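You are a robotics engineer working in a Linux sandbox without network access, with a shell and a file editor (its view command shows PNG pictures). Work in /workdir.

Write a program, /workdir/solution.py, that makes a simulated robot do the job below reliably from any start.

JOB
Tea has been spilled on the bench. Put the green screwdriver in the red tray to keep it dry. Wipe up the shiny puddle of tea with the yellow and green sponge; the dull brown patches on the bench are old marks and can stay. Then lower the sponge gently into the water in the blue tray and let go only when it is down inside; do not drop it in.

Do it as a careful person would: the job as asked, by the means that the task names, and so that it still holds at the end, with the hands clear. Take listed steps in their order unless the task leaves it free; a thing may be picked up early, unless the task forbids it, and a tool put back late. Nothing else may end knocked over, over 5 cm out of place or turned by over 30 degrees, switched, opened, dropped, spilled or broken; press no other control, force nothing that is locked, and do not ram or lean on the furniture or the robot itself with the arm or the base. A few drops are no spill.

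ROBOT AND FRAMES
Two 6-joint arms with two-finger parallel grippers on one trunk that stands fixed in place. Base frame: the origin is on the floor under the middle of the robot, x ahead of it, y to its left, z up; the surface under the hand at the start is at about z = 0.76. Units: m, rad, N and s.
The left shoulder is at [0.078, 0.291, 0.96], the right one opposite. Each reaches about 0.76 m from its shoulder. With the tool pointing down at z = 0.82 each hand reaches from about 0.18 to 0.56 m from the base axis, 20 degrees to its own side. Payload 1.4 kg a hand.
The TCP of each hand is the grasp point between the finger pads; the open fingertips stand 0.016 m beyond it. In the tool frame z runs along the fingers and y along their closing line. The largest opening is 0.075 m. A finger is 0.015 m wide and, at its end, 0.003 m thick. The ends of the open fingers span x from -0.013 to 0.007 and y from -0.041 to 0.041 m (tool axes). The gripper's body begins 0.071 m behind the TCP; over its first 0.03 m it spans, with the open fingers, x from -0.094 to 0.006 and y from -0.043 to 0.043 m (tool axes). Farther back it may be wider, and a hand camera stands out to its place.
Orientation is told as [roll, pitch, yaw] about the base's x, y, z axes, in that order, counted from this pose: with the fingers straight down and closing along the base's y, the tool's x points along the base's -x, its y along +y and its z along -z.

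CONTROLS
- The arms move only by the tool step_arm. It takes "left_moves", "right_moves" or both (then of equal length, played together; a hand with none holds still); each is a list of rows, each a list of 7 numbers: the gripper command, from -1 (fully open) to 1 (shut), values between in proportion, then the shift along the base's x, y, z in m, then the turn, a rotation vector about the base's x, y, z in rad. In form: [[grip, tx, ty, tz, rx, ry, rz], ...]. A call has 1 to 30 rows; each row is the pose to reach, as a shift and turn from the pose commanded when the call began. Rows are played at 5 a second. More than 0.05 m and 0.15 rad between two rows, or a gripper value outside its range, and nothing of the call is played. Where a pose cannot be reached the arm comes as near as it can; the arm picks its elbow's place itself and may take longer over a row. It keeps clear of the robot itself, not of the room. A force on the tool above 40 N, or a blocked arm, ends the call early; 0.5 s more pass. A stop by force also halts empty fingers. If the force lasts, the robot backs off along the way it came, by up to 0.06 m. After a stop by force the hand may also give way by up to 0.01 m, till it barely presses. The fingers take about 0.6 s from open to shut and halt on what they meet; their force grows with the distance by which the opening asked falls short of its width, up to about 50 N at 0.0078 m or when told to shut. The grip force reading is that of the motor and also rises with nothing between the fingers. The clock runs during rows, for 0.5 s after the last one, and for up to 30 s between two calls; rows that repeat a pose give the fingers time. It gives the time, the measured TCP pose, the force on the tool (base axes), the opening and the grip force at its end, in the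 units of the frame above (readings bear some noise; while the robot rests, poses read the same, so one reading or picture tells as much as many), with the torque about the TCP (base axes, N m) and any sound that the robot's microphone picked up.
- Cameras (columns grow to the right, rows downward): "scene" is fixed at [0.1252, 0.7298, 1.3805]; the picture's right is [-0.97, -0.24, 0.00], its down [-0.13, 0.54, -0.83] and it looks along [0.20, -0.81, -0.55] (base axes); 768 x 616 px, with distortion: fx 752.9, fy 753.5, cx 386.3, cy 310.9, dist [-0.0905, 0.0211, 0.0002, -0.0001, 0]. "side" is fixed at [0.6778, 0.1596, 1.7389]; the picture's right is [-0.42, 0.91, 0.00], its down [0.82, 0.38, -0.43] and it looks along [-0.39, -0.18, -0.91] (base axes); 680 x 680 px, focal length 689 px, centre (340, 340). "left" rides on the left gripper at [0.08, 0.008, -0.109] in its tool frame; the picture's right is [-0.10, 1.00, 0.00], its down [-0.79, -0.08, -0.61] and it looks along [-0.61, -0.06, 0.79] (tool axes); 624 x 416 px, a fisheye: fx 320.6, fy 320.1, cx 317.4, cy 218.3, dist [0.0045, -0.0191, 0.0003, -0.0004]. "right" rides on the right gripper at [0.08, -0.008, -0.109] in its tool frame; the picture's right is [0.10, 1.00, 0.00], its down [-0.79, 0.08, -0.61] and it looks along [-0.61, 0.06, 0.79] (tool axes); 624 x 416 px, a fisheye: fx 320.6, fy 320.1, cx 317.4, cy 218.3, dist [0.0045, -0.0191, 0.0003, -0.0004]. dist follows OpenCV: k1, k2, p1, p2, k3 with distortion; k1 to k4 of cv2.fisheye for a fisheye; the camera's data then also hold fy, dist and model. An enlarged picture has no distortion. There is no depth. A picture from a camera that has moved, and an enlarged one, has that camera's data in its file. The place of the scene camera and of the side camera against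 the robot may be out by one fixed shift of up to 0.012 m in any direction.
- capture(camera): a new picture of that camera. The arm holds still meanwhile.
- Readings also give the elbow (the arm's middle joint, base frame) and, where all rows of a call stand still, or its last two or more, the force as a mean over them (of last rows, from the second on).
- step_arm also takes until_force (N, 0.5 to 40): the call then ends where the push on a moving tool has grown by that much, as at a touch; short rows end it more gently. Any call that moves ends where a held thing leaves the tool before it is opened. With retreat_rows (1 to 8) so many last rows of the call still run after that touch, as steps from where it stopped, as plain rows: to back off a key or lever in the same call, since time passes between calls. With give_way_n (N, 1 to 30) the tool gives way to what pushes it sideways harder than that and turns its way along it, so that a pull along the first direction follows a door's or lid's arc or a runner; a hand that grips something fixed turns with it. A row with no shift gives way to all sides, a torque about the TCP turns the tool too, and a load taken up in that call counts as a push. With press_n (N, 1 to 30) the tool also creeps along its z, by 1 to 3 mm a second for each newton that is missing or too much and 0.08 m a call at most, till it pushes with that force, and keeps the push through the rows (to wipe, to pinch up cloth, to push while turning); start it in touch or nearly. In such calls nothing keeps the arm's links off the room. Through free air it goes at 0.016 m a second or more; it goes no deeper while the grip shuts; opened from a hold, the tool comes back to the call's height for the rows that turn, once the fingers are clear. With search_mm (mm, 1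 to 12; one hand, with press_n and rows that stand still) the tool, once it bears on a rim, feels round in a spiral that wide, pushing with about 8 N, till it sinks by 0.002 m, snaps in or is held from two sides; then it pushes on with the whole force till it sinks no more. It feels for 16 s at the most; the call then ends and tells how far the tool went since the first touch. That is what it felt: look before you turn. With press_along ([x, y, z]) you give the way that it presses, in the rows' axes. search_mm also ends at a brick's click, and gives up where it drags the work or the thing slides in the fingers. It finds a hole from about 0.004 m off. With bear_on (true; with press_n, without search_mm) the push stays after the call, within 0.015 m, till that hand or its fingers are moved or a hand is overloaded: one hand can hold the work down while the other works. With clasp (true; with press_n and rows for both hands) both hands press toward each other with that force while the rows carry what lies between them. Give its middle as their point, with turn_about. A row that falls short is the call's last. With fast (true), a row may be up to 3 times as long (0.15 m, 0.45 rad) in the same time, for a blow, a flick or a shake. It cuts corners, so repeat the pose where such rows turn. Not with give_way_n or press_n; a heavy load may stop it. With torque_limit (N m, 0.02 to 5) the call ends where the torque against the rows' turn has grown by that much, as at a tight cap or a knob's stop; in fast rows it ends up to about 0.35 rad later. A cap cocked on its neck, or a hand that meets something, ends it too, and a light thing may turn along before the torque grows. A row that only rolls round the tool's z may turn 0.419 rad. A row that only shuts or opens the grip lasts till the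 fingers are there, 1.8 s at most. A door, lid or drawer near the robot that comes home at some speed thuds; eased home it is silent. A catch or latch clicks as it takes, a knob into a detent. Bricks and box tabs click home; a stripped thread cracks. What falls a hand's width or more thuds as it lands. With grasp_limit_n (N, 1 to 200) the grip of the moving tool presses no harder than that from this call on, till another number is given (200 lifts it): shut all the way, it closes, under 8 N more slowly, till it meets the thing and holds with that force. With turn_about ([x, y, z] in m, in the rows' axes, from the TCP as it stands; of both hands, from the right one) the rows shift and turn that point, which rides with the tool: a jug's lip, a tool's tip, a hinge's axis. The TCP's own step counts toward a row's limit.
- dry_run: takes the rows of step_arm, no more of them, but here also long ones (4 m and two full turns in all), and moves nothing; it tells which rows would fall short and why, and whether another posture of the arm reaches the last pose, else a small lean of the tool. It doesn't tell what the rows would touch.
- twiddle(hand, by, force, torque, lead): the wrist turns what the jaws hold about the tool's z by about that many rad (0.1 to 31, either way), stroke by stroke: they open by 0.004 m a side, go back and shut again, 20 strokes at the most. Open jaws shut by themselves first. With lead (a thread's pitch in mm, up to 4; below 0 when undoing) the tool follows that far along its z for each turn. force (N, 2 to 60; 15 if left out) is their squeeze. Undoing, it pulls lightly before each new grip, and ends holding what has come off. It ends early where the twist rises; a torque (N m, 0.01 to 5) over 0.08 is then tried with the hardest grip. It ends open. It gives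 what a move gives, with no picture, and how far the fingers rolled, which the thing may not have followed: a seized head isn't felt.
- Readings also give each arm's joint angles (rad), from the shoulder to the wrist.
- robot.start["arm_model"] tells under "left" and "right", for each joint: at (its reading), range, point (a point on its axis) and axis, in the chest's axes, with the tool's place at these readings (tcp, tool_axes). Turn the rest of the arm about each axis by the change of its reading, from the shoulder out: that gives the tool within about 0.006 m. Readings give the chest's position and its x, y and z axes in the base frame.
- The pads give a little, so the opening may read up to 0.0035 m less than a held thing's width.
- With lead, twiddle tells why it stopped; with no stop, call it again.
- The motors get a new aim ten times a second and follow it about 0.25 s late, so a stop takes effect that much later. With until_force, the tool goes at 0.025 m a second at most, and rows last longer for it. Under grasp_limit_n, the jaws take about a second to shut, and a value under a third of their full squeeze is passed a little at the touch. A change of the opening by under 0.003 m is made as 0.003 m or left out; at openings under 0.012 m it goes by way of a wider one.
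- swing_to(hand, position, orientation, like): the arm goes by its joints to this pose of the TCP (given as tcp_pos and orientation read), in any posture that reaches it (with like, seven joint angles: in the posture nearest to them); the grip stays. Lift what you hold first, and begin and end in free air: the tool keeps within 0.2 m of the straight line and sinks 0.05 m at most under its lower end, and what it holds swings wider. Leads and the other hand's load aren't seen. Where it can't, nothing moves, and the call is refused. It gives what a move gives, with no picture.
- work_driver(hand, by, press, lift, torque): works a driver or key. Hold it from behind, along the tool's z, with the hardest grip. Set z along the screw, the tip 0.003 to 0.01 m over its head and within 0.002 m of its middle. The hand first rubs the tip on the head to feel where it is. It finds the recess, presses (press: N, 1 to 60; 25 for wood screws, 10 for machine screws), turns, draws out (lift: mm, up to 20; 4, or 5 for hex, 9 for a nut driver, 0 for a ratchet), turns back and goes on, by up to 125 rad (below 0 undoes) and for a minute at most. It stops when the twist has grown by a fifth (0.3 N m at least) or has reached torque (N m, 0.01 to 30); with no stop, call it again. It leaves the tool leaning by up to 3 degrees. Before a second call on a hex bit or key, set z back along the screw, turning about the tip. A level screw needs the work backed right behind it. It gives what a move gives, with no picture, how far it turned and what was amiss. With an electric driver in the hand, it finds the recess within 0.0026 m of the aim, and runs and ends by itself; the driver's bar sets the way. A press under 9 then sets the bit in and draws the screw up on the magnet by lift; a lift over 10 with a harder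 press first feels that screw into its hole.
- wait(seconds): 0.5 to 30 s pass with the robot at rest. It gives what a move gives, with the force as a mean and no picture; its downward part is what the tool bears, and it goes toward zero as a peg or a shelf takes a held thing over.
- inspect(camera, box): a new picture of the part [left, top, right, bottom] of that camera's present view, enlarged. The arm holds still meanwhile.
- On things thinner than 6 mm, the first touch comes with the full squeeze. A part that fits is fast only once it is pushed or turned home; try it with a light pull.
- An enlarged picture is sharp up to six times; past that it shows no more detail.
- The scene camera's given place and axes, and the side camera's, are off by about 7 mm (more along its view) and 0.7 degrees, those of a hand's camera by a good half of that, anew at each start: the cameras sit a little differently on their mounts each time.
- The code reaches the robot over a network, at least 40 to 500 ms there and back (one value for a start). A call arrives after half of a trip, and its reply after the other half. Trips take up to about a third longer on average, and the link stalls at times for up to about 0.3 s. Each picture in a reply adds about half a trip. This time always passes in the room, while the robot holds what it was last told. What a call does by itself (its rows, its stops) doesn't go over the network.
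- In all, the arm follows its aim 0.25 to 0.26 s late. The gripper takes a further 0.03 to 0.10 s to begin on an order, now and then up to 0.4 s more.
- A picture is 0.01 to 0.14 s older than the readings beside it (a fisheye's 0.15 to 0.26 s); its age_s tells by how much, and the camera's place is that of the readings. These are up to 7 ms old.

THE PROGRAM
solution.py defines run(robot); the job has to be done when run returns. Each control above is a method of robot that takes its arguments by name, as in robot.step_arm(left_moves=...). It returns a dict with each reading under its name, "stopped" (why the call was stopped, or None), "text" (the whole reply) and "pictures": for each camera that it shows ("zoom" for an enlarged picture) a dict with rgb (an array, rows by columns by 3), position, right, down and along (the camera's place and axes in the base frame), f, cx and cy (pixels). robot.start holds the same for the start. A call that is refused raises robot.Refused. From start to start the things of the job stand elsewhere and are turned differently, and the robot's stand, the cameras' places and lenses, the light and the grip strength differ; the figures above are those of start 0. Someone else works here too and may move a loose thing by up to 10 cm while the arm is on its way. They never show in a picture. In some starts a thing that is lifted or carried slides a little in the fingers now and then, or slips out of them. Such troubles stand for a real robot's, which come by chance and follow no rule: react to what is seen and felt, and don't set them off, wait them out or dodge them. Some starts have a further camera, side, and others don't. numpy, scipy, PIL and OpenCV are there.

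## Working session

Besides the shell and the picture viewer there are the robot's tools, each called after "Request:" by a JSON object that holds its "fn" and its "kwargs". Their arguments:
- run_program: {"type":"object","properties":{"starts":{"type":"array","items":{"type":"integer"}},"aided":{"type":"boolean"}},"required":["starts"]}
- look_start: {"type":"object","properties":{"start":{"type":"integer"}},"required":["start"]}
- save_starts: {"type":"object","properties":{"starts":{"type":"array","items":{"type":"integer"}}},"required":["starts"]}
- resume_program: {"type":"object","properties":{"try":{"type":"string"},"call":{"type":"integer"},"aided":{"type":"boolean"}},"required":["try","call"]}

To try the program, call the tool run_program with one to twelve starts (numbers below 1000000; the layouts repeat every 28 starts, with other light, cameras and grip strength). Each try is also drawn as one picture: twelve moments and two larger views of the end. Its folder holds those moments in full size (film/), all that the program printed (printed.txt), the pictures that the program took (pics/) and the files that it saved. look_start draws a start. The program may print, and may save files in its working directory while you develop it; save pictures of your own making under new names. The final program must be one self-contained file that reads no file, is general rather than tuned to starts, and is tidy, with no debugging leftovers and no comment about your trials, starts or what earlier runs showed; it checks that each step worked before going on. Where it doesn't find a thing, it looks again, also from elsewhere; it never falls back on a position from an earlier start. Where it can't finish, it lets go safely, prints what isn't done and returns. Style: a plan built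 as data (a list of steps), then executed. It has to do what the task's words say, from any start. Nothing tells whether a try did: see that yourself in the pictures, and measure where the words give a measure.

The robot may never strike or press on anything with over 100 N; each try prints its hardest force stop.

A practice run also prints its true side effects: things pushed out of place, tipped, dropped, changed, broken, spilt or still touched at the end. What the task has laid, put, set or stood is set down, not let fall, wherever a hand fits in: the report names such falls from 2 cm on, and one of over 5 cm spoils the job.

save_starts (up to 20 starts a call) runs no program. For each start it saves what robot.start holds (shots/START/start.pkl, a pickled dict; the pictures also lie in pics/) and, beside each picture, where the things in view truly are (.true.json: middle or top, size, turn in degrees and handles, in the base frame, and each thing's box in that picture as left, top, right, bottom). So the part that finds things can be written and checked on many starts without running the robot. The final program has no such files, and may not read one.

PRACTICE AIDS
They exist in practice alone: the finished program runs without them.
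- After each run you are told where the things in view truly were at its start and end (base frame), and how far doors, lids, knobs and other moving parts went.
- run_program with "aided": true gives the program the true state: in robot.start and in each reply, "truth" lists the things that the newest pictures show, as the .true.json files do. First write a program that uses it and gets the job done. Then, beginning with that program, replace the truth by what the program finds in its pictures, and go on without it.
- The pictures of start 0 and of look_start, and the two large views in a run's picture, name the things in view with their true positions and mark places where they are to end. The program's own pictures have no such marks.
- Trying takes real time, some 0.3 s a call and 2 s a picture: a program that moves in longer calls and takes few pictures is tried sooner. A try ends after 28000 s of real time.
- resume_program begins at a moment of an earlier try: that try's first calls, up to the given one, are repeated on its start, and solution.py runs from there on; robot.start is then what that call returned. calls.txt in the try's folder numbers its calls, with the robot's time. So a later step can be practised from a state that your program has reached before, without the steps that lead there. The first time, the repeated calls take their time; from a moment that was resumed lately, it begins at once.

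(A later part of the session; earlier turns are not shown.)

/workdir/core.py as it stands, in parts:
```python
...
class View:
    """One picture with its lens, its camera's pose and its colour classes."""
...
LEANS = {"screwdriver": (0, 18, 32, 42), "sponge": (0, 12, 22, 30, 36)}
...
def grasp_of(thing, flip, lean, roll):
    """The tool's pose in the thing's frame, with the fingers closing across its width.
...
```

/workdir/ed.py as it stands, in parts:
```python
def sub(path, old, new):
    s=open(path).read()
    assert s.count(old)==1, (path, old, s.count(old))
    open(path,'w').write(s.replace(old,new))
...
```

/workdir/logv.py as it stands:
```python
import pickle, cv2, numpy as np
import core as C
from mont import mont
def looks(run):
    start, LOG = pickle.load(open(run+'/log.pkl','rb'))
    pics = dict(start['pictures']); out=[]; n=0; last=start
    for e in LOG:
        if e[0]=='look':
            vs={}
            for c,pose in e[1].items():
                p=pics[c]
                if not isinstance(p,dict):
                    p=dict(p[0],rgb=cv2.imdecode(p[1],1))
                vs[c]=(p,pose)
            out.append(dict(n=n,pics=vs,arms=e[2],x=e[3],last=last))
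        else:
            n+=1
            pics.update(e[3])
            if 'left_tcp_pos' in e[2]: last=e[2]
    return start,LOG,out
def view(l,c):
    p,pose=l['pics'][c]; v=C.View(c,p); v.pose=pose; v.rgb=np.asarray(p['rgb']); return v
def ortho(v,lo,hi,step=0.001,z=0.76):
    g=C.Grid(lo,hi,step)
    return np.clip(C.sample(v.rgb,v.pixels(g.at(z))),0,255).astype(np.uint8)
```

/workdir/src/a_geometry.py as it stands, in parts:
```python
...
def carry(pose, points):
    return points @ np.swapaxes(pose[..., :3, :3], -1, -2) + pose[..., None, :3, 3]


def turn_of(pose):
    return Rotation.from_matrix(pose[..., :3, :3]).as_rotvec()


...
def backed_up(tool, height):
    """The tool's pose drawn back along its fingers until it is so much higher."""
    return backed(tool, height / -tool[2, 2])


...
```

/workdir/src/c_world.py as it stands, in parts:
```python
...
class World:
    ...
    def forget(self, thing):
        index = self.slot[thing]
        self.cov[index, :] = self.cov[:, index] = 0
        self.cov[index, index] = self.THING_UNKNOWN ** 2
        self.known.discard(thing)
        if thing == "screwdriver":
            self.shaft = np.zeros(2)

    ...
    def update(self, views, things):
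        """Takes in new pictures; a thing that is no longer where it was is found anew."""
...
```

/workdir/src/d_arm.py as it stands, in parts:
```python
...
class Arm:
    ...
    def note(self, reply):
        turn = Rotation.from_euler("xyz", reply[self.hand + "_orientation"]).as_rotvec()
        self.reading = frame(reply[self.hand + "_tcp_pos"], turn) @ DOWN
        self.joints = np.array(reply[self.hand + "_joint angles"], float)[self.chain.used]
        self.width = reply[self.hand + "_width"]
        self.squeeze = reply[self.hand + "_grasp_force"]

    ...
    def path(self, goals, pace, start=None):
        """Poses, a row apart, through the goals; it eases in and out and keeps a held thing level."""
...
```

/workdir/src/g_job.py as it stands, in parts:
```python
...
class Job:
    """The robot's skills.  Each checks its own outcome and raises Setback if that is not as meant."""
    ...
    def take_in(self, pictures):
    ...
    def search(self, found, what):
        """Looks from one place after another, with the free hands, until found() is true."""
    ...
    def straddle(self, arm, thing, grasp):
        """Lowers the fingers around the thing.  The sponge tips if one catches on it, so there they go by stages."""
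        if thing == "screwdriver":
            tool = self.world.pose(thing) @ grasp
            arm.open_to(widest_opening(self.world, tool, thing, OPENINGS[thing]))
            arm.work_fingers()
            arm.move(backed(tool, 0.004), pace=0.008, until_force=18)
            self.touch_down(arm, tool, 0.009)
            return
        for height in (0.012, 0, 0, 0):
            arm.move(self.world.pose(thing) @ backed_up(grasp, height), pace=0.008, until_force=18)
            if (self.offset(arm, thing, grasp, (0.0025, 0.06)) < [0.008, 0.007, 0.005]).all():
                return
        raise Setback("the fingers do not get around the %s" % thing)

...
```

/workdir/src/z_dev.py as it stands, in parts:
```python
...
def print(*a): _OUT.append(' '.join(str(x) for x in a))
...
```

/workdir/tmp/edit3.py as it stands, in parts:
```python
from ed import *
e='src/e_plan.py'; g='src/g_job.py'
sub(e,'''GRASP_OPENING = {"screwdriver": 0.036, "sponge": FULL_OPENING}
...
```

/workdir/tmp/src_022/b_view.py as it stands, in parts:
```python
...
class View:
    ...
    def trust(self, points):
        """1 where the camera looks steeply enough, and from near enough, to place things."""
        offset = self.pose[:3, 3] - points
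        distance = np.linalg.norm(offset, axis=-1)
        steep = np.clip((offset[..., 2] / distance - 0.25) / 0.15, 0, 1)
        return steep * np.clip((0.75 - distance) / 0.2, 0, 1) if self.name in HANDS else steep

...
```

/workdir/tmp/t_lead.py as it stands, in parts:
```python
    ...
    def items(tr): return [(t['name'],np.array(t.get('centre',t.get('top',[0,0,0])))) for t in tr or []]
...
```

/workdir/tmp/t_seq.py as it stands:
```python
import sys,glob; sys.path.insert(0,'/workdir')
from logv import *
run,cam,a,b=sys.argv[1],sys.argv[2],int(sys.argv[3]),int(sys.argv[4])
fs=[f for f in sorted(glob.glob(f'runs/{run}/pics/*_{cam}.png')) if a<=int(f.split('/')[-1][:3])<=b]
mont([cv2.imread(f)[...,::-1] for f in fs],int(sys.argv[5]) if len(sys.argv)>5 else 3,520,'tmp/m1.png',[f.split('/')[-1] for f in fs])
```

View /workdir/tmp/m1.png

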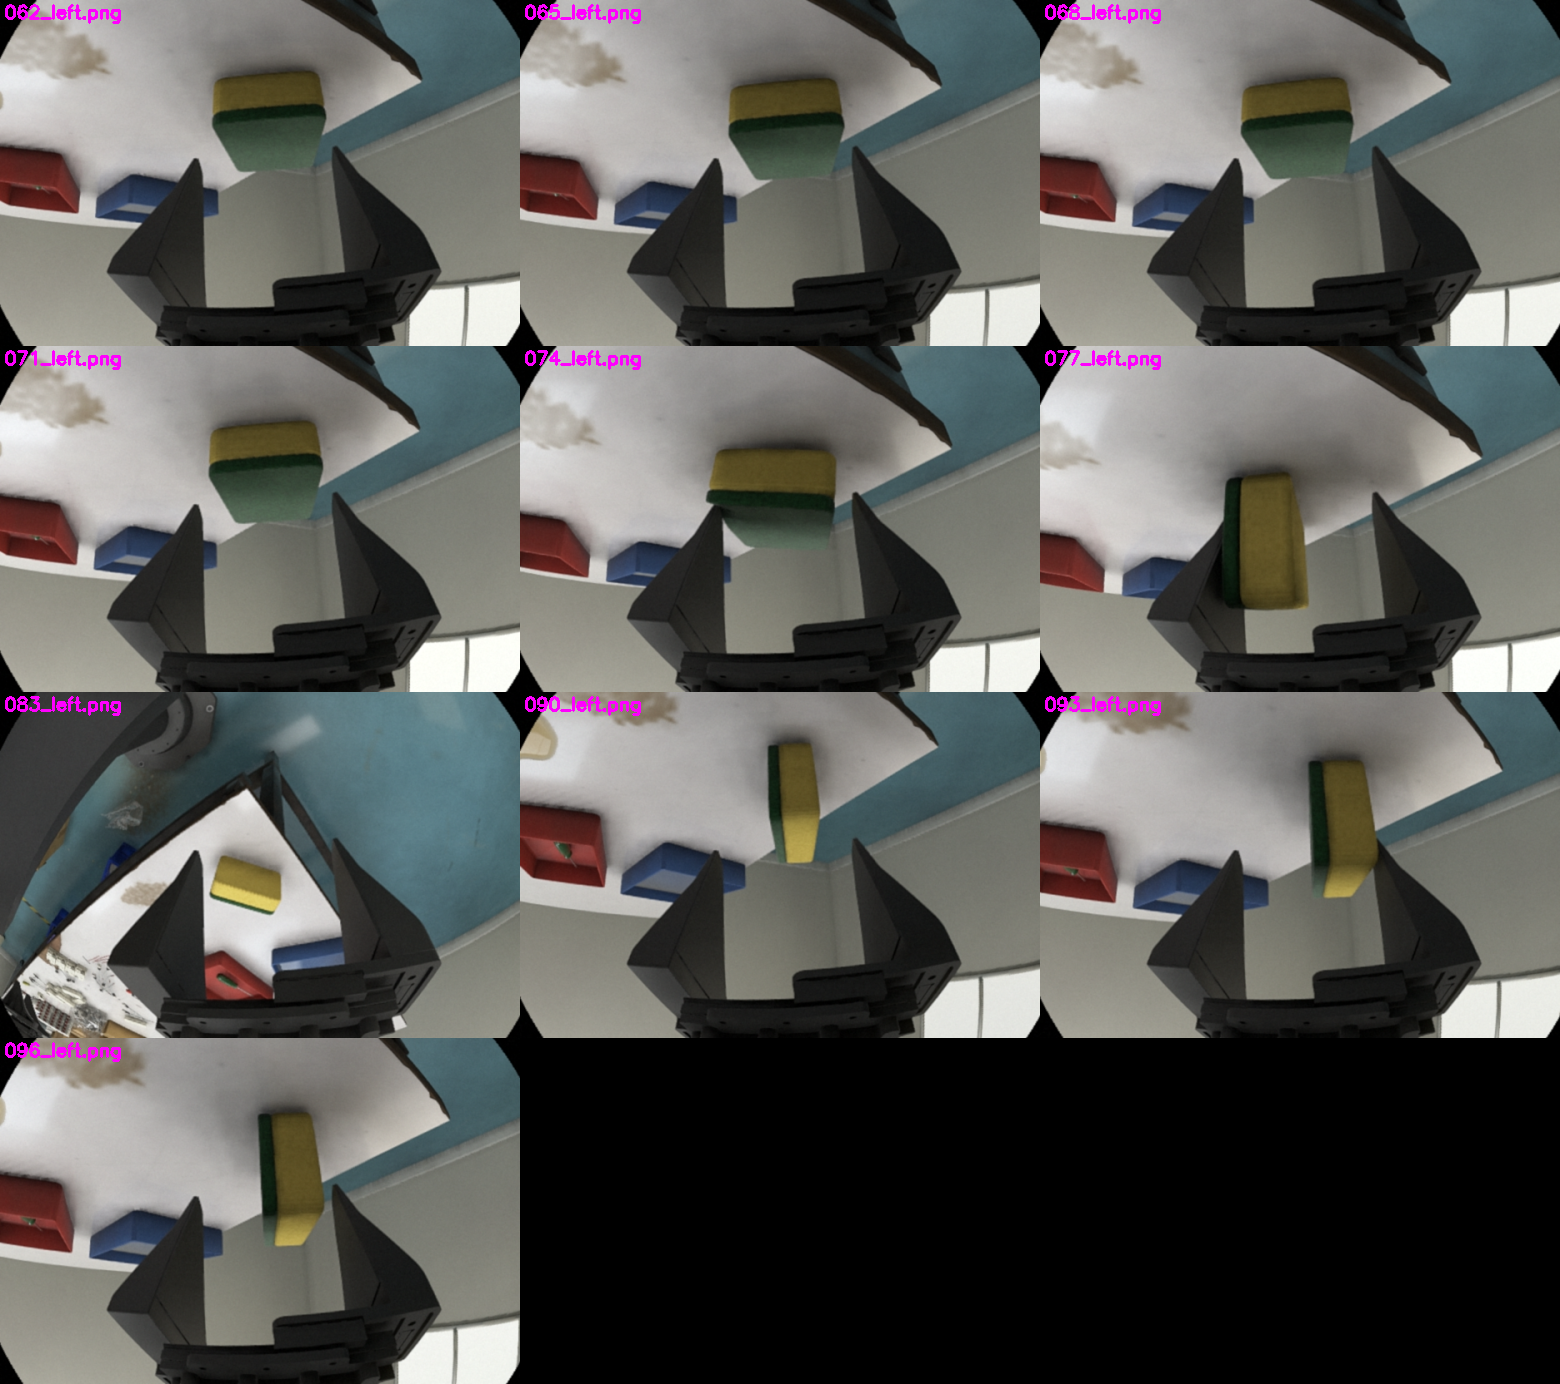

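```bash
cd /workdir && cat tmp/t_str.py; ls runs | tail -40; ls *.py; cat replay2.py | head -80
```

```text
import sys,glob,pickle; sys.path.insert(0,'/workdir')
import numpy as np, core as C
rows=[]
for r in sorted(sum((glob.glob('runs/'+a) for a in sys.argv[1:]),[])):
    try: start,LOG=pickle.load(open(r+'/log.pkl','rb'))
    except Exception: continue
    seq=[];last=None;done=False
    for e in LOG:
        if e[0]=='step_arm':
            last=e[1]
            if e[1].get('grasp_limit_n')==7: break
        if e[0]=='look' and last:
            h='left' if 'left_moves' in last else 'right'
            pose=e[2][h][0]; x=e[3][30:33]; sp=C.frame((x[0],x[1],0.776),(0,0,x[2]))
            tips=C.carry(pose,np.array([[0,0,0.016]]))[0]; l=C.carry(np.linalg.inv(sp),tips[None])[0]
            sgn=np.sign(sp[:3,1]@pose[:3,1])
            if np.linalg.norm(l[:2])<0.05 and l[2]<0.045 and not e[2][h][2]:
                yaw=np.degrees(np.arcsin(np.clip(sp[:3,0]@pose[:3,1],-1,1))); 
                seq.append((l[1]*sgn*1000,(l[2]-0.016)*1000,yaw,'until_force' in last))
    up=[s for s in seq if not s[3]]; dn=[s for s in seq if s[3]]
    if up and dn:
        rows.append((len(up),up[-1][0],dn[0][0],len(dn),dn[0][1]))
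        if len(sys.argv)<=2 or abs(dn[0][0])>3.5 or len(up)>3: print(r[5:],' '.join(f"{'v' if s[3] else ''}{s[0]:.1f}/{s[1]:.0f}/{s[2]:.0f}" for s in seq))
R=np.array(rows); print(len(R),'lineups',np.bincount(R[:,0].astype(int)),'descents',np.bincount(R[:,3].astype(int)))
for n,c in (('before',R[:,1]),('after',R[:,2]),('drift',R[:,2]-R[:,1])): print(n,'rms',np.sqrt((c**2).mean()).round(2),np.percentile(np.abs(c),[50,75,90,97,100]).round(1))
021_start55
021_start59
022_start29
022_start30
022_start33
022_start40
022_start53
022_start54
022_start61
022_start64
022_start71
022_start76
023_start140
023_start141
023_start142
023_start143
023_start144
023_start145
023_start146
023_start147
023_start148
023_start149
024_start150
024_start151
024_start152
024_start153
024_start154
024_start155
024_start156
024_start157
025_start155
025_start250007
025_start30
025_start67
027_start155
027_start29
027_start33
027_start54
027_start65
027_start71
core.py
ed.py
edges.py
ends.py
events.py
lib.py
logv.py
mkfaults.py
mont.py
moved.py
replay.py
replay2.py
solution.py
summ.py
wipes.py
"""Replays a run from its pics/ folder alone (readings are derived from the hand cameras' poses)."""
import pickle, cv2, json, glob, numpy as np
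import core as C
class Fake:
    Refused=KeyError
def pic(p):
    d=json.load(open(p[:-4]+'.json')); d['rgb']=cv2.imread(p)[...,::-1].copy(); return d
def looks(run,start_no,upto=9999):
    start=pickle.load(open(f'/workdir/shots/{start_no}/start.pkl','rb')); r=Fake(); r.start=start; job=C.Job(r)
    mount={h:np.linalg.inv(job.arms[h].reading)@C.View(h,start['pictures'][h]).given for h in C.HANDS}
    groups=[]
    for f in sorted(glob.glob(f'/workdir/runs/{run}/pics/*.png')):
        n,c=f.split('/')[-1][:-4].split('_')
        if int(n)==0 or int(n)>upto: continue
        if c=='scene': groups.append((int(n),{}))
        groups[-1][1][c]=f
    for n,g in groups:
        P={c:pic(f) for c,f in g.items()}
        for h in C.HANDS:
            if h in P:
                a=job.arms[h]; a.reading=C.View(h,P[h]).given@np.linalg.inv(mount[h]); a.joints=a.chain.solve(a.reading[None])[0][0]
                if h=='right': a.width=0.075 if 'left' in P else 0.03
        job.take_in(P)
        for c,v in job.views.items(): v.rgb=P[c]['rgb']
        yield n,job
```

```bash
cd /workdir && cat replay.py build.sh ed.py; python3 tmp/t_str.py '025_*' ; python3 tmp/t_str.py '027_*'
```

```text
"""Replays the looks of a logged run through the present code, up to the end of the second survey."""
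import pickle, cv2, numpy as np, re
import core as C
class Fake:
    Refused=KeyError
def replay(run, noside=None):
    start, LOG = pickle.load(open(run+'/log.pkl','rb'))
    txt=open(run+'/dev.txt').read().split('\n')
    i=next(i for i,l in enumerate(txt) if l.startswith('Done: look the bench')); upto=sum('look #' in l for l in txt[:i])
    looks=[e for e in LOG if e[0]=='look']
    noside = ('side' not in looks[0][1]) if noside is None else noside
    keep=lambda d:{c:p for c,p in d.items() if not (noside and c=='side')}
    r=Fake(); r.start=dict(start,pictures=keep(start['pictures'])); job=C.Job(r); pics={}; n=0; seen=[]
    for e in LOG:
        if e[0]=='look':
            n+=1
            if n>1:
                for h,(pose,hold,load) in e[2].items():
                    a=job.arms[h]
                    if load and not a.load: job.world.forget(load)
                    a.hold,a.load=hold,load
                job.take_in(keep({c:dict(pics[c][0],rgb=cv2.imdecode(pics[c][1],1)) for c in e[1]}))
            seen.append(dict(job.views))
            for c,v in job.views.items(): v.rgb=np.asarray(start['pictures'][c]['rgb']) if n==1 else cv2.imdecode(pics[c][1],1)
            if n==upto: break
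        else:
            pics.update(e[3])
            if 'left_tcp_pos' in e[2]:
                for a in job.arms.values(): a.note(e[2])
            for h in C.HANDS:
                if e[0]=='step_arm' and h+'_moves' in e[1]: job.arms[h].grip=e[1][h+'_moves'][-1][0]
    job.history=seen
    return job,start
#!/bin/bash
cd /workdir
cat src/[a-y]_*.py > core.py
if [ "$1" = final ]; then cp core.py solution.py; else cat core.py src/z_faults.txt src/z_dev.py > solution.py; fi
python3 -m py_compile solution.py && wc -l solution.py
def sub(path, old, new):
    s=open(path).read()
    assert s.count(old)==1, (path, old, s.count(old))
    open(path,'w').write(s.replace(old,new))
def between(path, a, b, new):
    s=open(path).read(); i=s.index(a); j=s.index(b,i) if b else len(s)
    open(path,'w').write(s[:i]+new+s[j:])
027_start155 -3.1/17/0 -0.1/15/0 v4.3/-5/-0 v-0.6/-19/-0
027_start29 4.2/21/-0 -0.1/17/0 v4.7/-7/-0 v1.0/-16/-0
027_start33 0.5/15/-1 v4.4/-6/0 v1.9/-15/-2
027_start54 2.4/15/-0 -1.3/17/0 v-4.9/-5/0 v-0.2/-14/-0
027_start65 -3.6/20/-0 -1.7/15/-0 3.5/18/0 -1.6/18/-0 v3.9/-4/0 v31.8/-20/7 -6.7/19/1 -39.0/16/-1 -0.8/16/-0 v0.9/-6/0 v1.5/-16/0
027_start71 -3.4/18/0 1.5/16/0 -0.3/16/0 v-4.8/-8/0 v-1.2/-14/-1
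6 lineups [0 1 3 1 0 0 0 1] descents [0 0 5 0 1]
before rms 0.68 [0.4 0.8 1.1 1.2 1.3]
after rms 4.51 [4.6 4.7 4.8 4.9 4.9]
drift rms 4.34 [4.4 4.6 4.8 4.8 4.8]Traceback (most recent call last):
  File "/workdir/tmp/t_str.py", line 24, in <module>
    R=np.array(rows); print(len(R),'lineups',np.bincount(R[:,0].astype(int)),'descents',np.bincount(R[:,3].astype(int)))
                                                         ~^^^^^
IndexError: too many indices for array: array is 1-dimensional, but 2 were indexed
```

```bash
cd /workdir && cat > tmp/t_graze.py <<'EOF'
import sys,glob,pickle; sys.path.insert(0,'/workdir')
import numpy as np, cv2, core as C
class Fake:
    Refused=KeyError
def trust2(self, points):
    offset = self.pose[:3, 3] - points
    distance = np.linalg.norm(offset, axis=-1)
    least = np.interp(distance, [0.2, 0.3], [0.05, 0.25])
    steep = np.clip((offset[..., 2] / distance - least) / 0.15, 0, 1)
    return steep * np.clip((0.75 - distance) / 0.2, 0, 1) if self.name in C.HANDS else steep
old=C.View.trust
def go(run,trust):
    C.View.trust=trust
    start, LOG = pickle.load(open(run+'/log.pkl','rb'))
    looks=[e for e in LOG if e[0]=='look']
    noside=('side' not in looks[0][1])
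    keep=lambda d:{c:p for c,p in d.items() if not (noside and c=='side')}
    r=Fake(); r.start=dict(start,pictures=keep(start['pictures'])); job=C.Job(r); pics={}; n=0; out=[]; last=None; after=False
    for e in LOG:
        if e[0]=='look':
            n+=1
            if n>1:
                for h,(pose,hold,load) in e[2].items():
                    a=job.arms[h]
                    if load and not a.load: job.world.forget(load)
                    a.hold,a.load=hold,load
                    after|=load=='screwdriver'
                before=job.world.pose('sponge')
                job.take_in(keep({c:dict(pics[c][0],rgb=cv2.imdecode(pics[c][1],1)) for c in e[1]}))
                if last and after:
                    h='left' if 'left_moves' in last else 'right'; pose=job.arms[h].pose; sp=job.world.pose('sponge')
                    tips=C.carry(pose,np.array([[0,0,0.016]]))[0]; l=C.carry(np.linalg.inv(sp),tips[None])[0]; sgn=np.sign(sp[:3,1]@pose[:3,1])
                    if np.linalg.norm(l[:2])<0.05 and l[2]<0.045 and not job.arms[h].load:
                        d=np.linalg.norm(sp[:3,3]-before[:3,3])*1000; dy=np.degrees(np.linalg.norm(C.turn_of(sp@np.linalg.inv(before))))
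                        out.append(f"{'v' if 'until_force' in last else ''}{l[1]*sgn*1000:.1f}/{(l[2]-0.016)*1000:.0f}{'*' if h in job.world.seen_by['sponge'] else ''}({d:.1f},{dy:.0f})")
                        if abs(l[1])>0.02: break
        else:
            pics.update(e[3])
            if e[0]=='step_arm':
                last=e[1]
                if last.get('grasp_limit_n')==7: break
            if 'left_tcp_pos' in e[2]:
                for a in job.arms.values(): a.note(e[2])
            for h in C.HANDS:
                if e[0]=='step_arm' and h+'_moves' in e[1]: job.arms[h].grip=e[1][h+'_moves'][-1][0]
    return ' '.join(out)
for run in sorted(sum((glob.glob('runs/'+a) for a in sys.argv[1:]),[])):
    print(run[5:],'old',go(run,old)); print(run[5:],'new',go(run,trust2),flush=True)
EOF
export OMP_NUM_THREADS=1 OPENBLAS_NUM_THREADS=1; (python3 tmp/t_graze.py '027_*' > tmp/g1.txt 2>&1 & python3 tmp/t_graze.py '022_start[2-5]*' > tmp/g2.txt 2>&1; wait); cat tmp/g1.txt tmp/g2.txt
```

```text
027_start155 old -3.1/17*(0.4,0) -0.1/15*(0.2,0) v4.3/-5*(0.4,0) v-0.6/-19*(0.1,0)
027_start155 new -3.1/17*(0.4,0) -0.1/15*(0.2,0) v4.3/-5*(0.4,0) v-0.6/-19*(0.1,0)
027_start29 old 4.2/21*(0.2,0) -0.1/17*(0.2,0) v4.7/-7*(0.3,0) v1.0/-16(0.2,0)
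027_start29 new 4.2/21*(0.2,0) -0.1/17*(0.2,0) v4.7/-7*(0.3,0) v1.3/-16*(0.2,0)
027_start33 old 0.5/15*(0.1,0) v4.4/-6*(0.5,0) v1.9/-15*(2.3,2)
027_start33 new 0.5/15*(0.1,0) v4.4/-6*(0.5,0) v1.9/-15*(2.2,2)
027_start54 old 2.4/15*(0.3,0) -1.3/17*(0.1,0) v-4.9/-5(0.1,0) v-0.2/-14(0.0,0)
027_start54 new 2.4/15*(0.3,0) -1.3/17*(0.1,0) v-4.6/-4*(0.2,0) v0.0/-13*(0.0,0)
027_start65 old -3.6/20*(0.1,0) -1.7/15*(0.1,0) 3.5/18*(0.0,0) -1.6/18*(0.1,0) v3.9/-4(0.3,0) v31.8/-20(26.3,7)
027_start65 new -3.6/20*(0.2,0) -1.7/15*(0.1,0) 3.5/18*(0.1,0) -1.6/18*(0.1,0) v7.0/-7*(2.0,0) v23.0/-23(32.8,26)
027_start71 old -3.4/18*(0.6,0) 1.5/16*(0.2,0) -0.3/16*(0.0,0) v-4.8/-8*(1.4,0) v-1.2/-14*(1.1,0)
027_start71 new -3.4/18*(0.6,0) 1.5/16*(0.2,0) -0.3/16*(0.0,0) v-4.8/-8*(1.4,0) v-1.3/-14*(1.1,0)
022_start29 old 4.6/15*(0.2,0) -0.8/9*(0.3,0) v0.7/-17(0.1,0)
022_start29 new 4.6/15*(0.2,0) -0.8/9*(0.3,0) v0.7/-16*(0.1,0)
022_start30 old -2.2/6*(0.3,0) 2.1/13*(0.1,0) v-2.9/-17(0.1,0)
022_start30 new -2.2/6*(0.3,0) 2.1/13*(0.1,0) v-2.6/-15*(0.1,0)
022_start33 old 0.2/14*(0.1,0) v1.4/-20*(0.2,0)
022_start33 new 0.2/14*(0.1,0) v1.4/-20*(0.3,0)
022_start40 old 1.6/14*(0.1,0) v-0.4/-16*(0.7,0)
022_start40 new 1.6/14*(0.1,0) v-0.4/-16*(0.7,0)
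022_start53 old 1.2/16*(0.2,0) v-0.2/-19*(0.1,0)
022_start53 new 1.2/16*(0.3,0) v-0.2/-19*(0.1,0)
022_start54 old 1.0/8*(0.1,0) v-0.2/-18(0.1,0)
022_start54 new 1.0/8*(0.1,0) v0.6/-16*(0.1,0)
```

```bash
cd /workdir && grep -n "trust" src/*.py && cat > tmp/t_dist.py <<'EOF'
import sys; sys.path.insert(0,'/workdir')
import numpy as np, core as C
for lean in C.LEANS['sponge']:
    g=C.grasp_of('sponge',0,np.radians(lean),0)
    for h in (0.034,0.012,0):
        t=C.backed_up(g,h); cam=C.carry(t,np.array([[0.08,0,-0.109]]))[0]-[0,0,0.013]
        print(lean,h,np.linalg.norm(cam).round(3),(cam[2]/np.linalg.norm(cam)).round(2))
EOF
python3 tmp/t_dist.py
```

```text
src/b_view.py:162:    def trust(self, points):
src/c_world.py:172:                rays = view.edge_rays(thing, points) if view.trust(points.mean(0)) > 0.3 else None
src/c_world.py:207:            trust = view.trust(levels[0]).astype(np.float32)
src/c_world.py:208:            layers.append(np.dstack([own - other, other - own]) * trust[..., None])
src/f_tea.py:25:            weight = view.trust(points) * ~grown(hidden, 3) * np.clip((0.97 - view.burnt) / 0.3, 0.02, 1)
src/f_tea.py:29:            self.specks += view.trust(points) * (small & (val < 0.5))
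0 0.034 0.162 0.87
0 0.012 0.143 0.83
0 0 0.134 0.8
12 0.034 0.168 0.73
12 0.012 0.149 0.68
12 0 0.139 0.64
22 0.034 0.175 0.6
22 0.012 0.155 0.53
22 0 0.145 0.49
30 0.034 0.181 0.48
30 0.012 0.16 0.41
30 0 0.149 0.36
36 0.034 0.187 0.4
36 0.012 0.164 0.32
36 0 0.152 0.26
```

```bash
cd /workdir && cp -r src tmp/src_027 && PYTHONPATH=. python3 - <<'EOF'
from ed import *
sub('src/b_view.py','''        """1 where the camera looks steeply enough, and from near enough, to place things."""
        offset = self.pose[:3, 3] - points
        distance = np.linalg.norm(offset, axis=-1)
        steep = np.clip((offset[..., 2] / distance - 0.25) / 0.15, 0, 1)
''','''        """1 where the camera looks steeply enough, for its distance, to place things."""
        offset = self.pose[:3, 3] - points
        distance = np.linalg.norm(offset, axis=-1)
        flattest = np.interp(distance, [0.18, 0.24], [0.05, 0.25])
        steep = np.clip((offset[..., 2] / distance - flattest) / 0.15, 0, 1)
''')
sub('src/g_job.py','''            if (self.offset(arm, thing, grasp, (0.0025, 0.06)) < [0.008, 0.007, 0.005]).all():
                return
        raise''','''            offset = self.offset(arm, thing, grasp, (0.0025, 0.06))
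            if (offset < [0.008, 0.007, 0.005]).all():
                return
            if offset[1] > 0.004:
                break
        raise''')
EOF
./build.sh; cat > tmp/t_reg.py <<'EOF'
import sys,glob,pickle; sys.path.insert(0,'/workdir')
import numpy as np, cv2, core as C
class Fake:
    Refused=KeyError
def old(self, points):
    offset = self.pose[:3, 3] - points
    distance = np.linalg.norm(offset, axis=-1)
    steep = np.clip((offset[..., 2] / distance - 0.25) / 0.15, 0, 1)
    return steep * np.clip((0.75 - distance) / 0.2, 0, 1) if self.name in C.HANDS else steep
new=C.View.trust
def go(run,trust):
    C.View.trust=trust
    start, LOG = pickle.load(open(run+'/log.pkl','rb'))
    looks=[e for e in LOG if e[0]=='look']
    noside=('side' not in looks[0][1])
    keep=lambda d:{c:p for c,p in d.items() if not (noside and c=='side')}
    r=Fake(); r.start=dict(start,pictures=keep(start['pictures'])); job=C.Job(r); pics={}; n=0; out=[]
    for e in LOG:
        if e[0]=='look':
            n+=1
            if n>1:
                for h,(pose,hold,load) in e[2].items():
                    a=job.arms[h]
                    if load and not a.load: job.world.forget(load)
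                    a.hold,a.load=hold,load
                job.take_in(keep({c:dict(pics[c][0],rgb=cv2.imdecode(pics[c][1],1)) for c in e[1]}))
                out.append((job.world.x.copy(),set(job.world.known),{t:list(v) for t,v in job.world.seen_by.items()}))
        else:
            pics.update(e[3])
            if 'left_tcp_pos' in e[2]:
                for a in job.arms.values(): a.note(e[2])
            for h in C.HANDS:
                if e[0]=='step_arm' and h+'_moves' in e[1]: job.arms[h].grip=e[1][h+'_moves'][-1][0]
    return out
for run in sorted(sum((glob.glob('runs/'+a) for a in sys.argv[1:]),[])):
    A,B=go(run,old),go(run,new); msg=[]
    for i,(a,b) in enumerate(zip(A,B)):
        d=b[0]-a[0]; hs=d[12:24].reshape(2,6)
        th=max([np.abs(d[24+3*k:26+3*k]).max() for k,t in enumerate(C.SIZE) if t in a[1] and t in b[1]] or [0])
        if a[1]!=b[1] or np.abs(hs[:,3:]).max()>0.002 or np.abs(hs[:,:3]).max()>0.015 or th>0.0015:
            msg.append(f"[{i} {a[1]^b[1] or ''} h{np.abs(hs[:,3:]).max()*1000:.1f}mm {np.degrees(np.abs(hs[:,:3]).max()):.1f}deg t{th*1000:.1f} {[t for t in C.SIZE if a[2][t]!=b[2][t]]}]")
    print(run[5:],len(A),' '.join(msg),flush=True)
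EOF
export OMP_NUM_THREADS=1 OPENBLAS_NUM_THREADS=1; (python3 tmp/t_reg.py '022_start[2-4]*' '027_start[12]*' > tmp/g1.txt 2>&1 & python3 tmp/t_reg.py '022_start[5-7]*' > tmp/g2.txt 2>&1; wait); cat tmp/g1.txt tmp/g2.txt
```

```text
1477 solution.py
022_start29 23 
022_start30 23 [14  h2.0mm 0.2deg t0.1 ['sponge']]
022_start33 21 
022_start40 22 
027_start155 23 
027_start29 24 
022_start53 26 [11  h14.6mm 3.8deg t0.9 ['red tray']] [12  h19.1mm 6.5deg t7.3 []] [13  h3.3mm 0.3deg t3.9 []] [14  h2.4mm 0.2deg t1.7 []] [15  h2.4mm 0.2deg t0.6 []] [16  h2.4mm 0.2deg t0.4 []] [17  h2.4mm 0.2deg t0.3 []] [18  h2.4mm 0.2deg t0.3 []] [19  h2.4mm 0.2deg t0.2 []] [20  h2.2mm 0.1deg t0.2 []] [21  h2.2mm 0.1deg t0.2 []] [22  h2.2mm 0.1deg t0.2 []] [23  h2.2mm 0.1deg t0.1 []] [24  h2.2mm 0.1deg t0.1 []]
022_start54 21 [12  h2.4mm 0.3deg t0.1 ['sponge']] [13  h2.2mm 0.3deg t0.1 []]
022_start61 24 
022_start64 22 
022_start71 26 
022_start76 21 [12  h2.3mm 0.3deg t0.6 ['sponge']]
```

```bash
cd /workdir && grep -n "look #" runs/022_start53/dev.txt | sed -n 8,16p | cut -c1-260; grep -n "look #" runs/022_start53/dev.txt | wc -l; python3 tmp/t_seq.py 022_start53 right 25 60 3
```

```text
23:  look #30 red:sr e3,-1,0 | blu:sr e4,0,-0 | spo:s e2,2,-0 | rE [ 2.1 -8.  -0.7] [ 10.   6. -18.] | held est [0.539 0.035 0.815] tilt [ -8. -27.] true [0.532, 0.029, 0.831] [0.816, 0.845] 22
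25:  look #33 red:sr e3,-1,1 | blu:sr e4,-0,-0 | spo:s e3,1,-0 | rE [ 2.6 -9.  -0.7] [  5.   7. -20.] | held est [0.54  0.04  0.825] tilt [ -6. -25.] true [0.536, 0.036, 0.843] [0.832, 0.854] 19
27:  look #36 red:sr e4,-1,1 | blu:sr e5,-0,-0 | spo:s e3,1,-0 | rE [  2.9 -10.3  -1.2] [  1.   7. -21.] | held est [0.546 0.035 0.824] tilt [ -6. -25.] true [0.545, 0.03, 0.844] [0.834, 0.855] 17
29:  look #39 red:sr e4,-2,1 | blu:sr e5,-1,-0 | spo:s e3,1,-0 | rE [  3.8 -12.3  -4. ] [ -0.  14. -27.] | held est [0.55  0.052 0.806] tilt [-11. -37.] true [0.549, 0.039, 0.832] [0.819, 0.845] 28
31:  look #42 red:sr e4,-1,1 | blu:sr e5,-1,-0 | spo:s e4,1,-0 | rE [  3.2 -12.   -3.7] [ -2.  13. -26.] | held est [0.551 0.044 0.829] tilt [-10. -36.] true [0.552, 0.033, 0.856] [0.844, 0.868] 29
34:  look #46 red:s e4,-2,-0 | blu:s e5,-0,0 | spo:s e4,1,-0 | rE [  3.1 -11.7  -3.6] [ -2.  13. -25.] | held est [0.555 0.044 0.761] tilt [-10. -36.] true [0.556, 0.033, 0.787] [0.775, 0.8] 29
37:  look #50 red:sr e4,-1,0 | blu:sr e5,-0,0 | spo:s e4,1,-0 | scr:r e3,15,2 | rE [  3.1 -13.7  -2.7] [ -1.  16. -35.]
39:  look #54 red:slr e5,-0,-0 | blu:slr e6,1,-0 | spo:slr e5,2,-0 | scr:slr e2,4,1 | lE [ 0.4 -2.2  2.5] [2. 4. 4.] | rE [ 0.1 -2.8 -0.7] [ 0.  1. -5.]
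42:  look #58 red:slr e5,-0,-0 | blu:sl e6,1,-0 | spo:sl e5,2,-0 | scr:slr e4,2,1 | lE [ 0.3 -2.2  2.5] [2. 5. 5.] | rE [ 0.2 -2.3 -0.6] [ 1.  1. -3.]
27
```

View /workdir/tmp/m1.png

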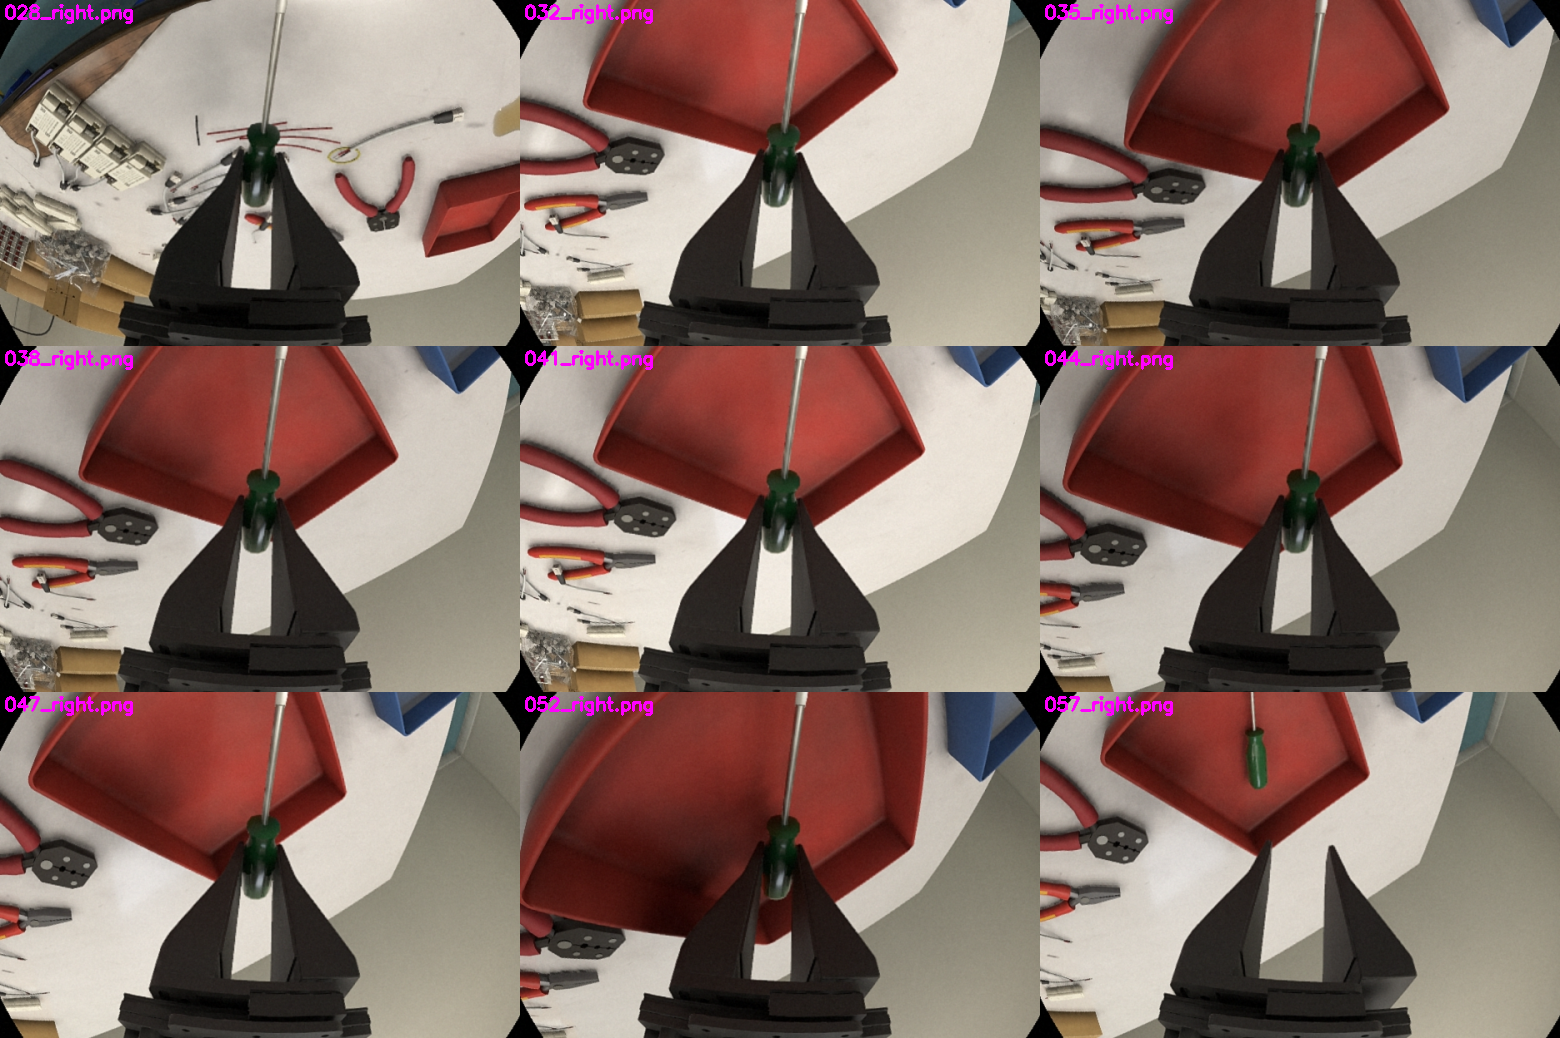

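```bash
cd /workdir && cat edges.py; cat > tmp/t_held.py <<'EOF'
import sys,glob,re,numpy as np
for r in sorted(sum((glob.glob('runs/'+a) for a in sys.argv[1:]),[])):
    try: L=open(r+'/dev.txt').read().split('\n')
    except Exception: continue
    out=[]
    for l in L:
        if l.startswith('Done: put the screw'): out.append('|')
        m=re.search(r'held est \[([^\]]*)\].* true \[([^\]]*)\]',l)
        if m:
            e=np.array(m.group(1).split(),float); t=np.array(m.group(2).split(','),float); d=(e-t)*1000
            out.append(f"{np.hypot(*d[:2]):.0f}/{d[2]:.0f}")
    print(r[5:],' '.join(out))
EOF
python3 tmp/t_held.py '02[0-7]_*'
```

```text
import sys; sys.path.insert(0,'/workdir')
from logv import *
def draw(l,c,things=C.SIZE):
    w=C.World(); w.x=l['x'].copy(); w.known=set(C.SIZE)
    v=view(l,c); im=v.rgb.copy()
    for h,(pose,hold,load) in l['arms'].items():
        if load: v.blank(C.carry(pose@hold,C.grid_of(*np.outer(C.SIZE[load],[-.5,.5]))))
    im[v.hidden]=(im[v.hidden]*0.7+[20,0,20]).astype(np.uint8)
    for t in things:
        pts=C.carry(w.pose(t),C.OUTLINE[t])
        if v.trust(pts.mean(0))<0.3: continue
        n=20 if t!='screwdriver' else 12
        for ring in pts.reshape(-1,n,3):
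            ring=np.vstack([np.linspace(a,b,8) for a,b in zip(ring,np.roll(ring,-1,0))])
            cv2.polylines(im,[v.pixels(ring).round().astype(np.int32)],True,(255,255,0),1)
        r=v.edge_rays(t,pts)
        if r is not None:
            for p in v.pixels(r@v.pose[:3,:3].T+v.pose[:3,3]): cv2.circle(im,tuple(p.round().astype(int)),2,(0,255,255),-1)
    return im
if __name__=='__main__':
    ims=[];lab=[]
    for a in sys.argv[1:]:
        run,n,c=a.split(':'); s,L,ls=looks('runs/'+run)
        l=[l for l in ls if l['n']==int(n)][0]; ims.append(draw(l,c)); lab.append(a)
    mont(ims,2,700,'tmp/m1.png',lab)
020_start0 10/1 15/8 14/9 15/6 | 3/1 2/3 2/-1 5/0 4/-1 4/-3
020_start11 4/1 4/1 6/1 3/1 4/0 2/-1 | 6/3 4/3 7/2 9/3 9/3 8/-1
020_start14 6/2 7/1 7/1 7/0 | 8/-1 10/5 13/6 14/5 13/7 13/8 11/4
020_start19 4/1 4/6 4/6 5/5 | 4/1 4/2 4/-1 3/-3 3/0 5/-3 5/-3 6/-4
020_start2 9/5 12/9 12/8 13/8 | 3/5 3/4 4/7 7/5 6/6 5/3
020_start23 3/1 5/6 5/5 4/4 | 8/2 6/2 6/3 8/4 9/1 8/1 10/-2
020_start3 3/2 | 7/0 7/2 8/2 6/0 7/0 6/-3
020_start9 7/1 4/3 1/5 3/4 2/8 | 3/1 2/2 4/2 4/0 4/1 4/-1
021_start29 2/2 10/10 11/9 11/8 | 6/0 8/1 6/3 6/1 5/0 6/-5
021_start30 8/5 1/7 2/8 1/8 | 9/1 7/1 6/2 11/2 10/2 10/0
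021_start37 3/1 11/6 11/5 11/4 | 5/2 3/3 6/2 8/1 8/1 7/-1
021_start41 3/1 16/9 15/8 16/13 | 9/5 9/4 10/5 10/4 10/4 11/0
021_start43 4/2 1/3 1/3 1/2 | 6/0 2/0 2/1 3/0 4/2 4/1 5/-5
021_start45 4/1 2/5 2/5 2/3 | 2/0 1/0 3/0 5/-2 5/-3 4/-6
021_start48 7/1 13/9 14/8 14/7 | 4/2 5/4 6/4 5/4 4/4 2/0
021_start50 4/0 3/6 4/7 5/4 | 9/2 8/4 9/4 11/3 9/3 11/-1
021_start52 6/4 8/7 8/7 8/6 | 0/2 0/1 3/5 0/1 1/1 2/-3
021_start54 9/3 11/6 11/5 10/5 | 4/2 8/6 9/7 6/4 6/4 5/0
021_start55 9/2 12/3 11/3 11/3 | 6/0 5/1 4/-1 6/-1 6/0 5/-5
021_start59 3/1 16/-10 16/-7 16/-7 | 7/3 5/4 4/6 11/4 11/4 9/1
022_start29 2/1 13/10 12/10 13/9 | 6/1 7/-1 7/1 6/0 6/1 7/-5
022_start30 7/5 1/9 2/8 1/8 | 8/4 8/5 8/6 12/6 10/5 9/3
022_start33 5/1 3/4 4/4 4/3 | 4/0 4/1 4/1 4/0 7/-1 8/-4
022_start40 4/2 11/7 10/7 11/6 | 4/0 7/3 5/2 3/1 4/0 5/-3
022_start53 3/3 18/-13 9/-16 6/-18 5/-20 13/-26 11/-27 11/-26 | 4/0 4/1 6/0 4/-3 4/-2 5/-5
022_start54 8/2 10/5 10/6 9/5 | 3/3 3/4 1/6 5/7 4/6 2/2
022_start61 2/1 1/4 1/3 1/2 | 2/1 2/3 1/3 1/1 2/2 4/-4
022_start64 1/2 4/1 3/1 4/1 | 8/0 4/-2 4/0 6/-1 6/-2 5/-4
022_start71 5/1 9/3 9/3 10/3 | 8/0 4/-1 7/-1 8/0 8/0 7/-4
022_start76 8/1 6/8 6/8 7/7 | 2/6 4/7 3/9 7/6 7/6 8/2
027_start155 7/1 10/1 11/2 11/1 | 12/-1 7/0 7/1 11/1 11/1 11/-4
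027_start29 2/1 13/9 13/10 14/8 | 6/-1 8/-2 8/0 7/-1 6/-1 6/-6
027_start33 3/1 7/5 6/6 6/5 | 4/1 4/2 1/3 2/2 3/0 2/-2
027_start54 9/1 12/1 11/2 10/1 | 4/0 3/2 3/-1 5/0 4/0 4/-3
027_start65 3/1 14/5 14/6 16/3 | 12/-18 3/-17 8/-27 9/-26 33/-17 31/-21 32/-21 30/-21
027_start71 5/1 9/4 11/3 11/3 | 10/3 9/0 8/3 10/3 10/3 10/-2
```

```bash
cd /workdir && python3 edges.py 022_start53:27:right 022_start53:30:right 022_start53:36:right 022_start53:39:right 022_start53:46:right 022_start53:50:right; sed -n 14,40p runs/022_start53/dev.txt | cut -c1-230
```

```text
   #18 t29.1 r x5 {'until_force': 18} p[0.3209, -0.2308, 0.7889] F[-1.4, 1.4, 2.7] w0.036 g0.1  
   #19 t31.5 r x7 {'press_n': 2, 'press_along': [0, 0, -1]} p[0.3215, -0.231, 0.7799] F[-0.3, 1.5, 1.4] w0.036 g0.1  
   #20 t33.5 r x5 {'press_n': 2, 'press_along': [0, 0, -1]} p[0.3216, -0.2309, 0.7749] F[-1.3, 0.7, 6.5] w0.0358 g0.0  
   #21 t36.7 r x8 {'grasp_limit_n': 35} p[0.3231, -0.2297, 0.7748] F[-1.5, 0.9, 2.9] w0.0167 g33.0  
   #22 t39.3 r x8  p[0.3172, -0.2316, 0.8512] F[-0.4, -0.5, -1.6] w0.0167 g32.6  
  look #24 red:sr e3,-1,-0 | blu:s e3,1,0 | spo:s e2,2,-0 | rE [ 0.5 -2.3 -0.4] [ 4. -0. -1.] | held est [ 0.296 -0.223  0.847] tilt [0. 0.] true [0.293, -0.222, 0.844] [0.835, 0.853] 1
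   #25 t45.5 r x16  p[0.5629, 0.0144, 0.8731] F[-7.2, -5.2, -0.9] w0.0167 g32.5  
  look #27 red:sr e3,-0,-0 | blu:s e2,2,0 | spo:s e1,2,-0 | rE [ 0.9 -4.5 -1.1] [ 19.   7. -16.] | held est [0.563 0.04  0.851] tilt [ -7. -26.] true [0.546, 0.033, 0.864] [0.849, 0.88] 24
   #28 t49.4 r x5  p[0.5491, 0.0107, 0.8392] F[2.4, 0.8, 0.4] w0.0167 g32.5  
  look #30 red:sr e3,-1,0 | blu:sr e4,0,-0 | spo:s e2,2,-0 | rE [ 2.1 -8.  -0.7] [ 10.   6. -18.] | held est [0.539 0.035 0.815] tilt [ -8. -27.] true [0.532, 0.029, 0.831] [0.816, 0.845] 22
   #31 t52.9 r x3  p[0.5549, 0.0151, 0.8507] F[-7.7, -3.9, -0.6] w0.0167 g32.6  
  look #33 red:sr e3,-1,1 | blu:sr e4,-0,-0 | spo:s e3,1,-0 | rE [ 2.6 -9.  -0.7] [  5.   7. -20.] | held est [0.54  0.04  0.825] tilt [ -6. -25.] true [0.536, 0.036, 0.843] [0.832, 0.854] 19
   #34 t56.5 r x3  p[0.5638, 0.0093, 0.8517] F[-5.9, -3.4, 0.4] w0.0167 g32.3  
  look #36 red:sr e4,-1,1 | blu:sr e5,-0,-0 | spo:s e3,1,-0 | rE [  2.9 -10.3  -1.2] [  1.   7. -21.] | held est [0.546 0.035 0.824] tilt [ -6. -25.] true [0.545, 0.03, 0.844] [0.834, 0.855] 17
   #37 t60.6 r x5  p[0.571, 0.0224, 0.841] F[10.4, 6.8, -0.6] w0.0167 g32.7  
  look #39 red:sr e4,-2,1 | blu:sr e5,-1,-0 | spo:s e3,1,-0 | rE [  3.8 -12.3  -4. ] [ -0.  14. -27.] | held est [0.55  0.052 0.806] tilt [-11. -37.] true [0.549, 0.039, 0.832] [0.819, 0.845] 28
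   #40 t64.3 r x4  p[0.5751, 0.0164, 0.8631] F[-4.1, -1.3, -1.5] w0.0167 g33.1  
  look #42 red:sr e4,-1,1 | blu:sr e5,-1,-0 | spo:s e4,1,-0 | rE [  3.2 -12.   -3.7] [ -2.  13. -26.] | held est [0.551 0.044 0.829] tilt [-10. -36.] true [0.552, 0.033, 0.856] [0.844, 0.868] 29
   #43 t71.7 r x22 {'press_n': 2, 'press_along': [0, 0, -1]} p[0.5779, 0.017, 0.8068] F[-6.2, -3.1, 2.5] w0.0167 g32.9  
   #44 t73.7 r x5 {'press_n': 2, 'press_along': [0, 0, -1]} p[0.5788, 0.0173, 0.7941] F[1.3, 0.8, 1.7] w0.0167 g32.7  
  look #46 red:s e4,-2,-0 | blu:s e5,-0,0 | spo:s e4,1,-0 | rE [  3.1 -11.7  -3.6] [ -2.  13. -25.] | held est [0.555 0.044 0.761] tilt [-10. -36.] true [0.556, 0.033, 0.787] [0.775, 0.8] 29
   #47 t77.6 r x4  p[0.5777, 0.0168, 0.7908] F[-0.4, -0.2, 1.1] w0.0297 g0.0  
   #48 t81.1 r x13  p[0.5575, 0.0066, 0.8958] F[-0.4, 0.2, -2.5] w0.0297 g0.2  
  look #50 red:sr e4,-1,0 | blu:sr e5,-0,0 | spo:s e4,1,-0 | scr:r e3,15,2 | rE [  3.1 -13.7  -2.7] [ -1.  16. -35.]
   #51 t86.0 r x14  p[0.3764, -0.2338, 0.9831] F[-0.5, 1.2, -1.7] w0.075 g0.1  {'right hand out of reach, approached as far as the arm can': 'row 9 (row 9: joint 4 at its end (1 is at the shoulder); short by 0.007 m and 0.017 rad)
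  look #54 red:slr e5,-0,-0 | blu:slr e6,1,-0 | spo:slr e5,2,-0 | scr:slr e2,4,1 | lE [ 0.4 -2.2  2.5] [2. 4. 4.] | rE [ 0.1 -2.8 -0.7] [ 0.  1. -5.]
Done: put the screwdriver in the red tray
```

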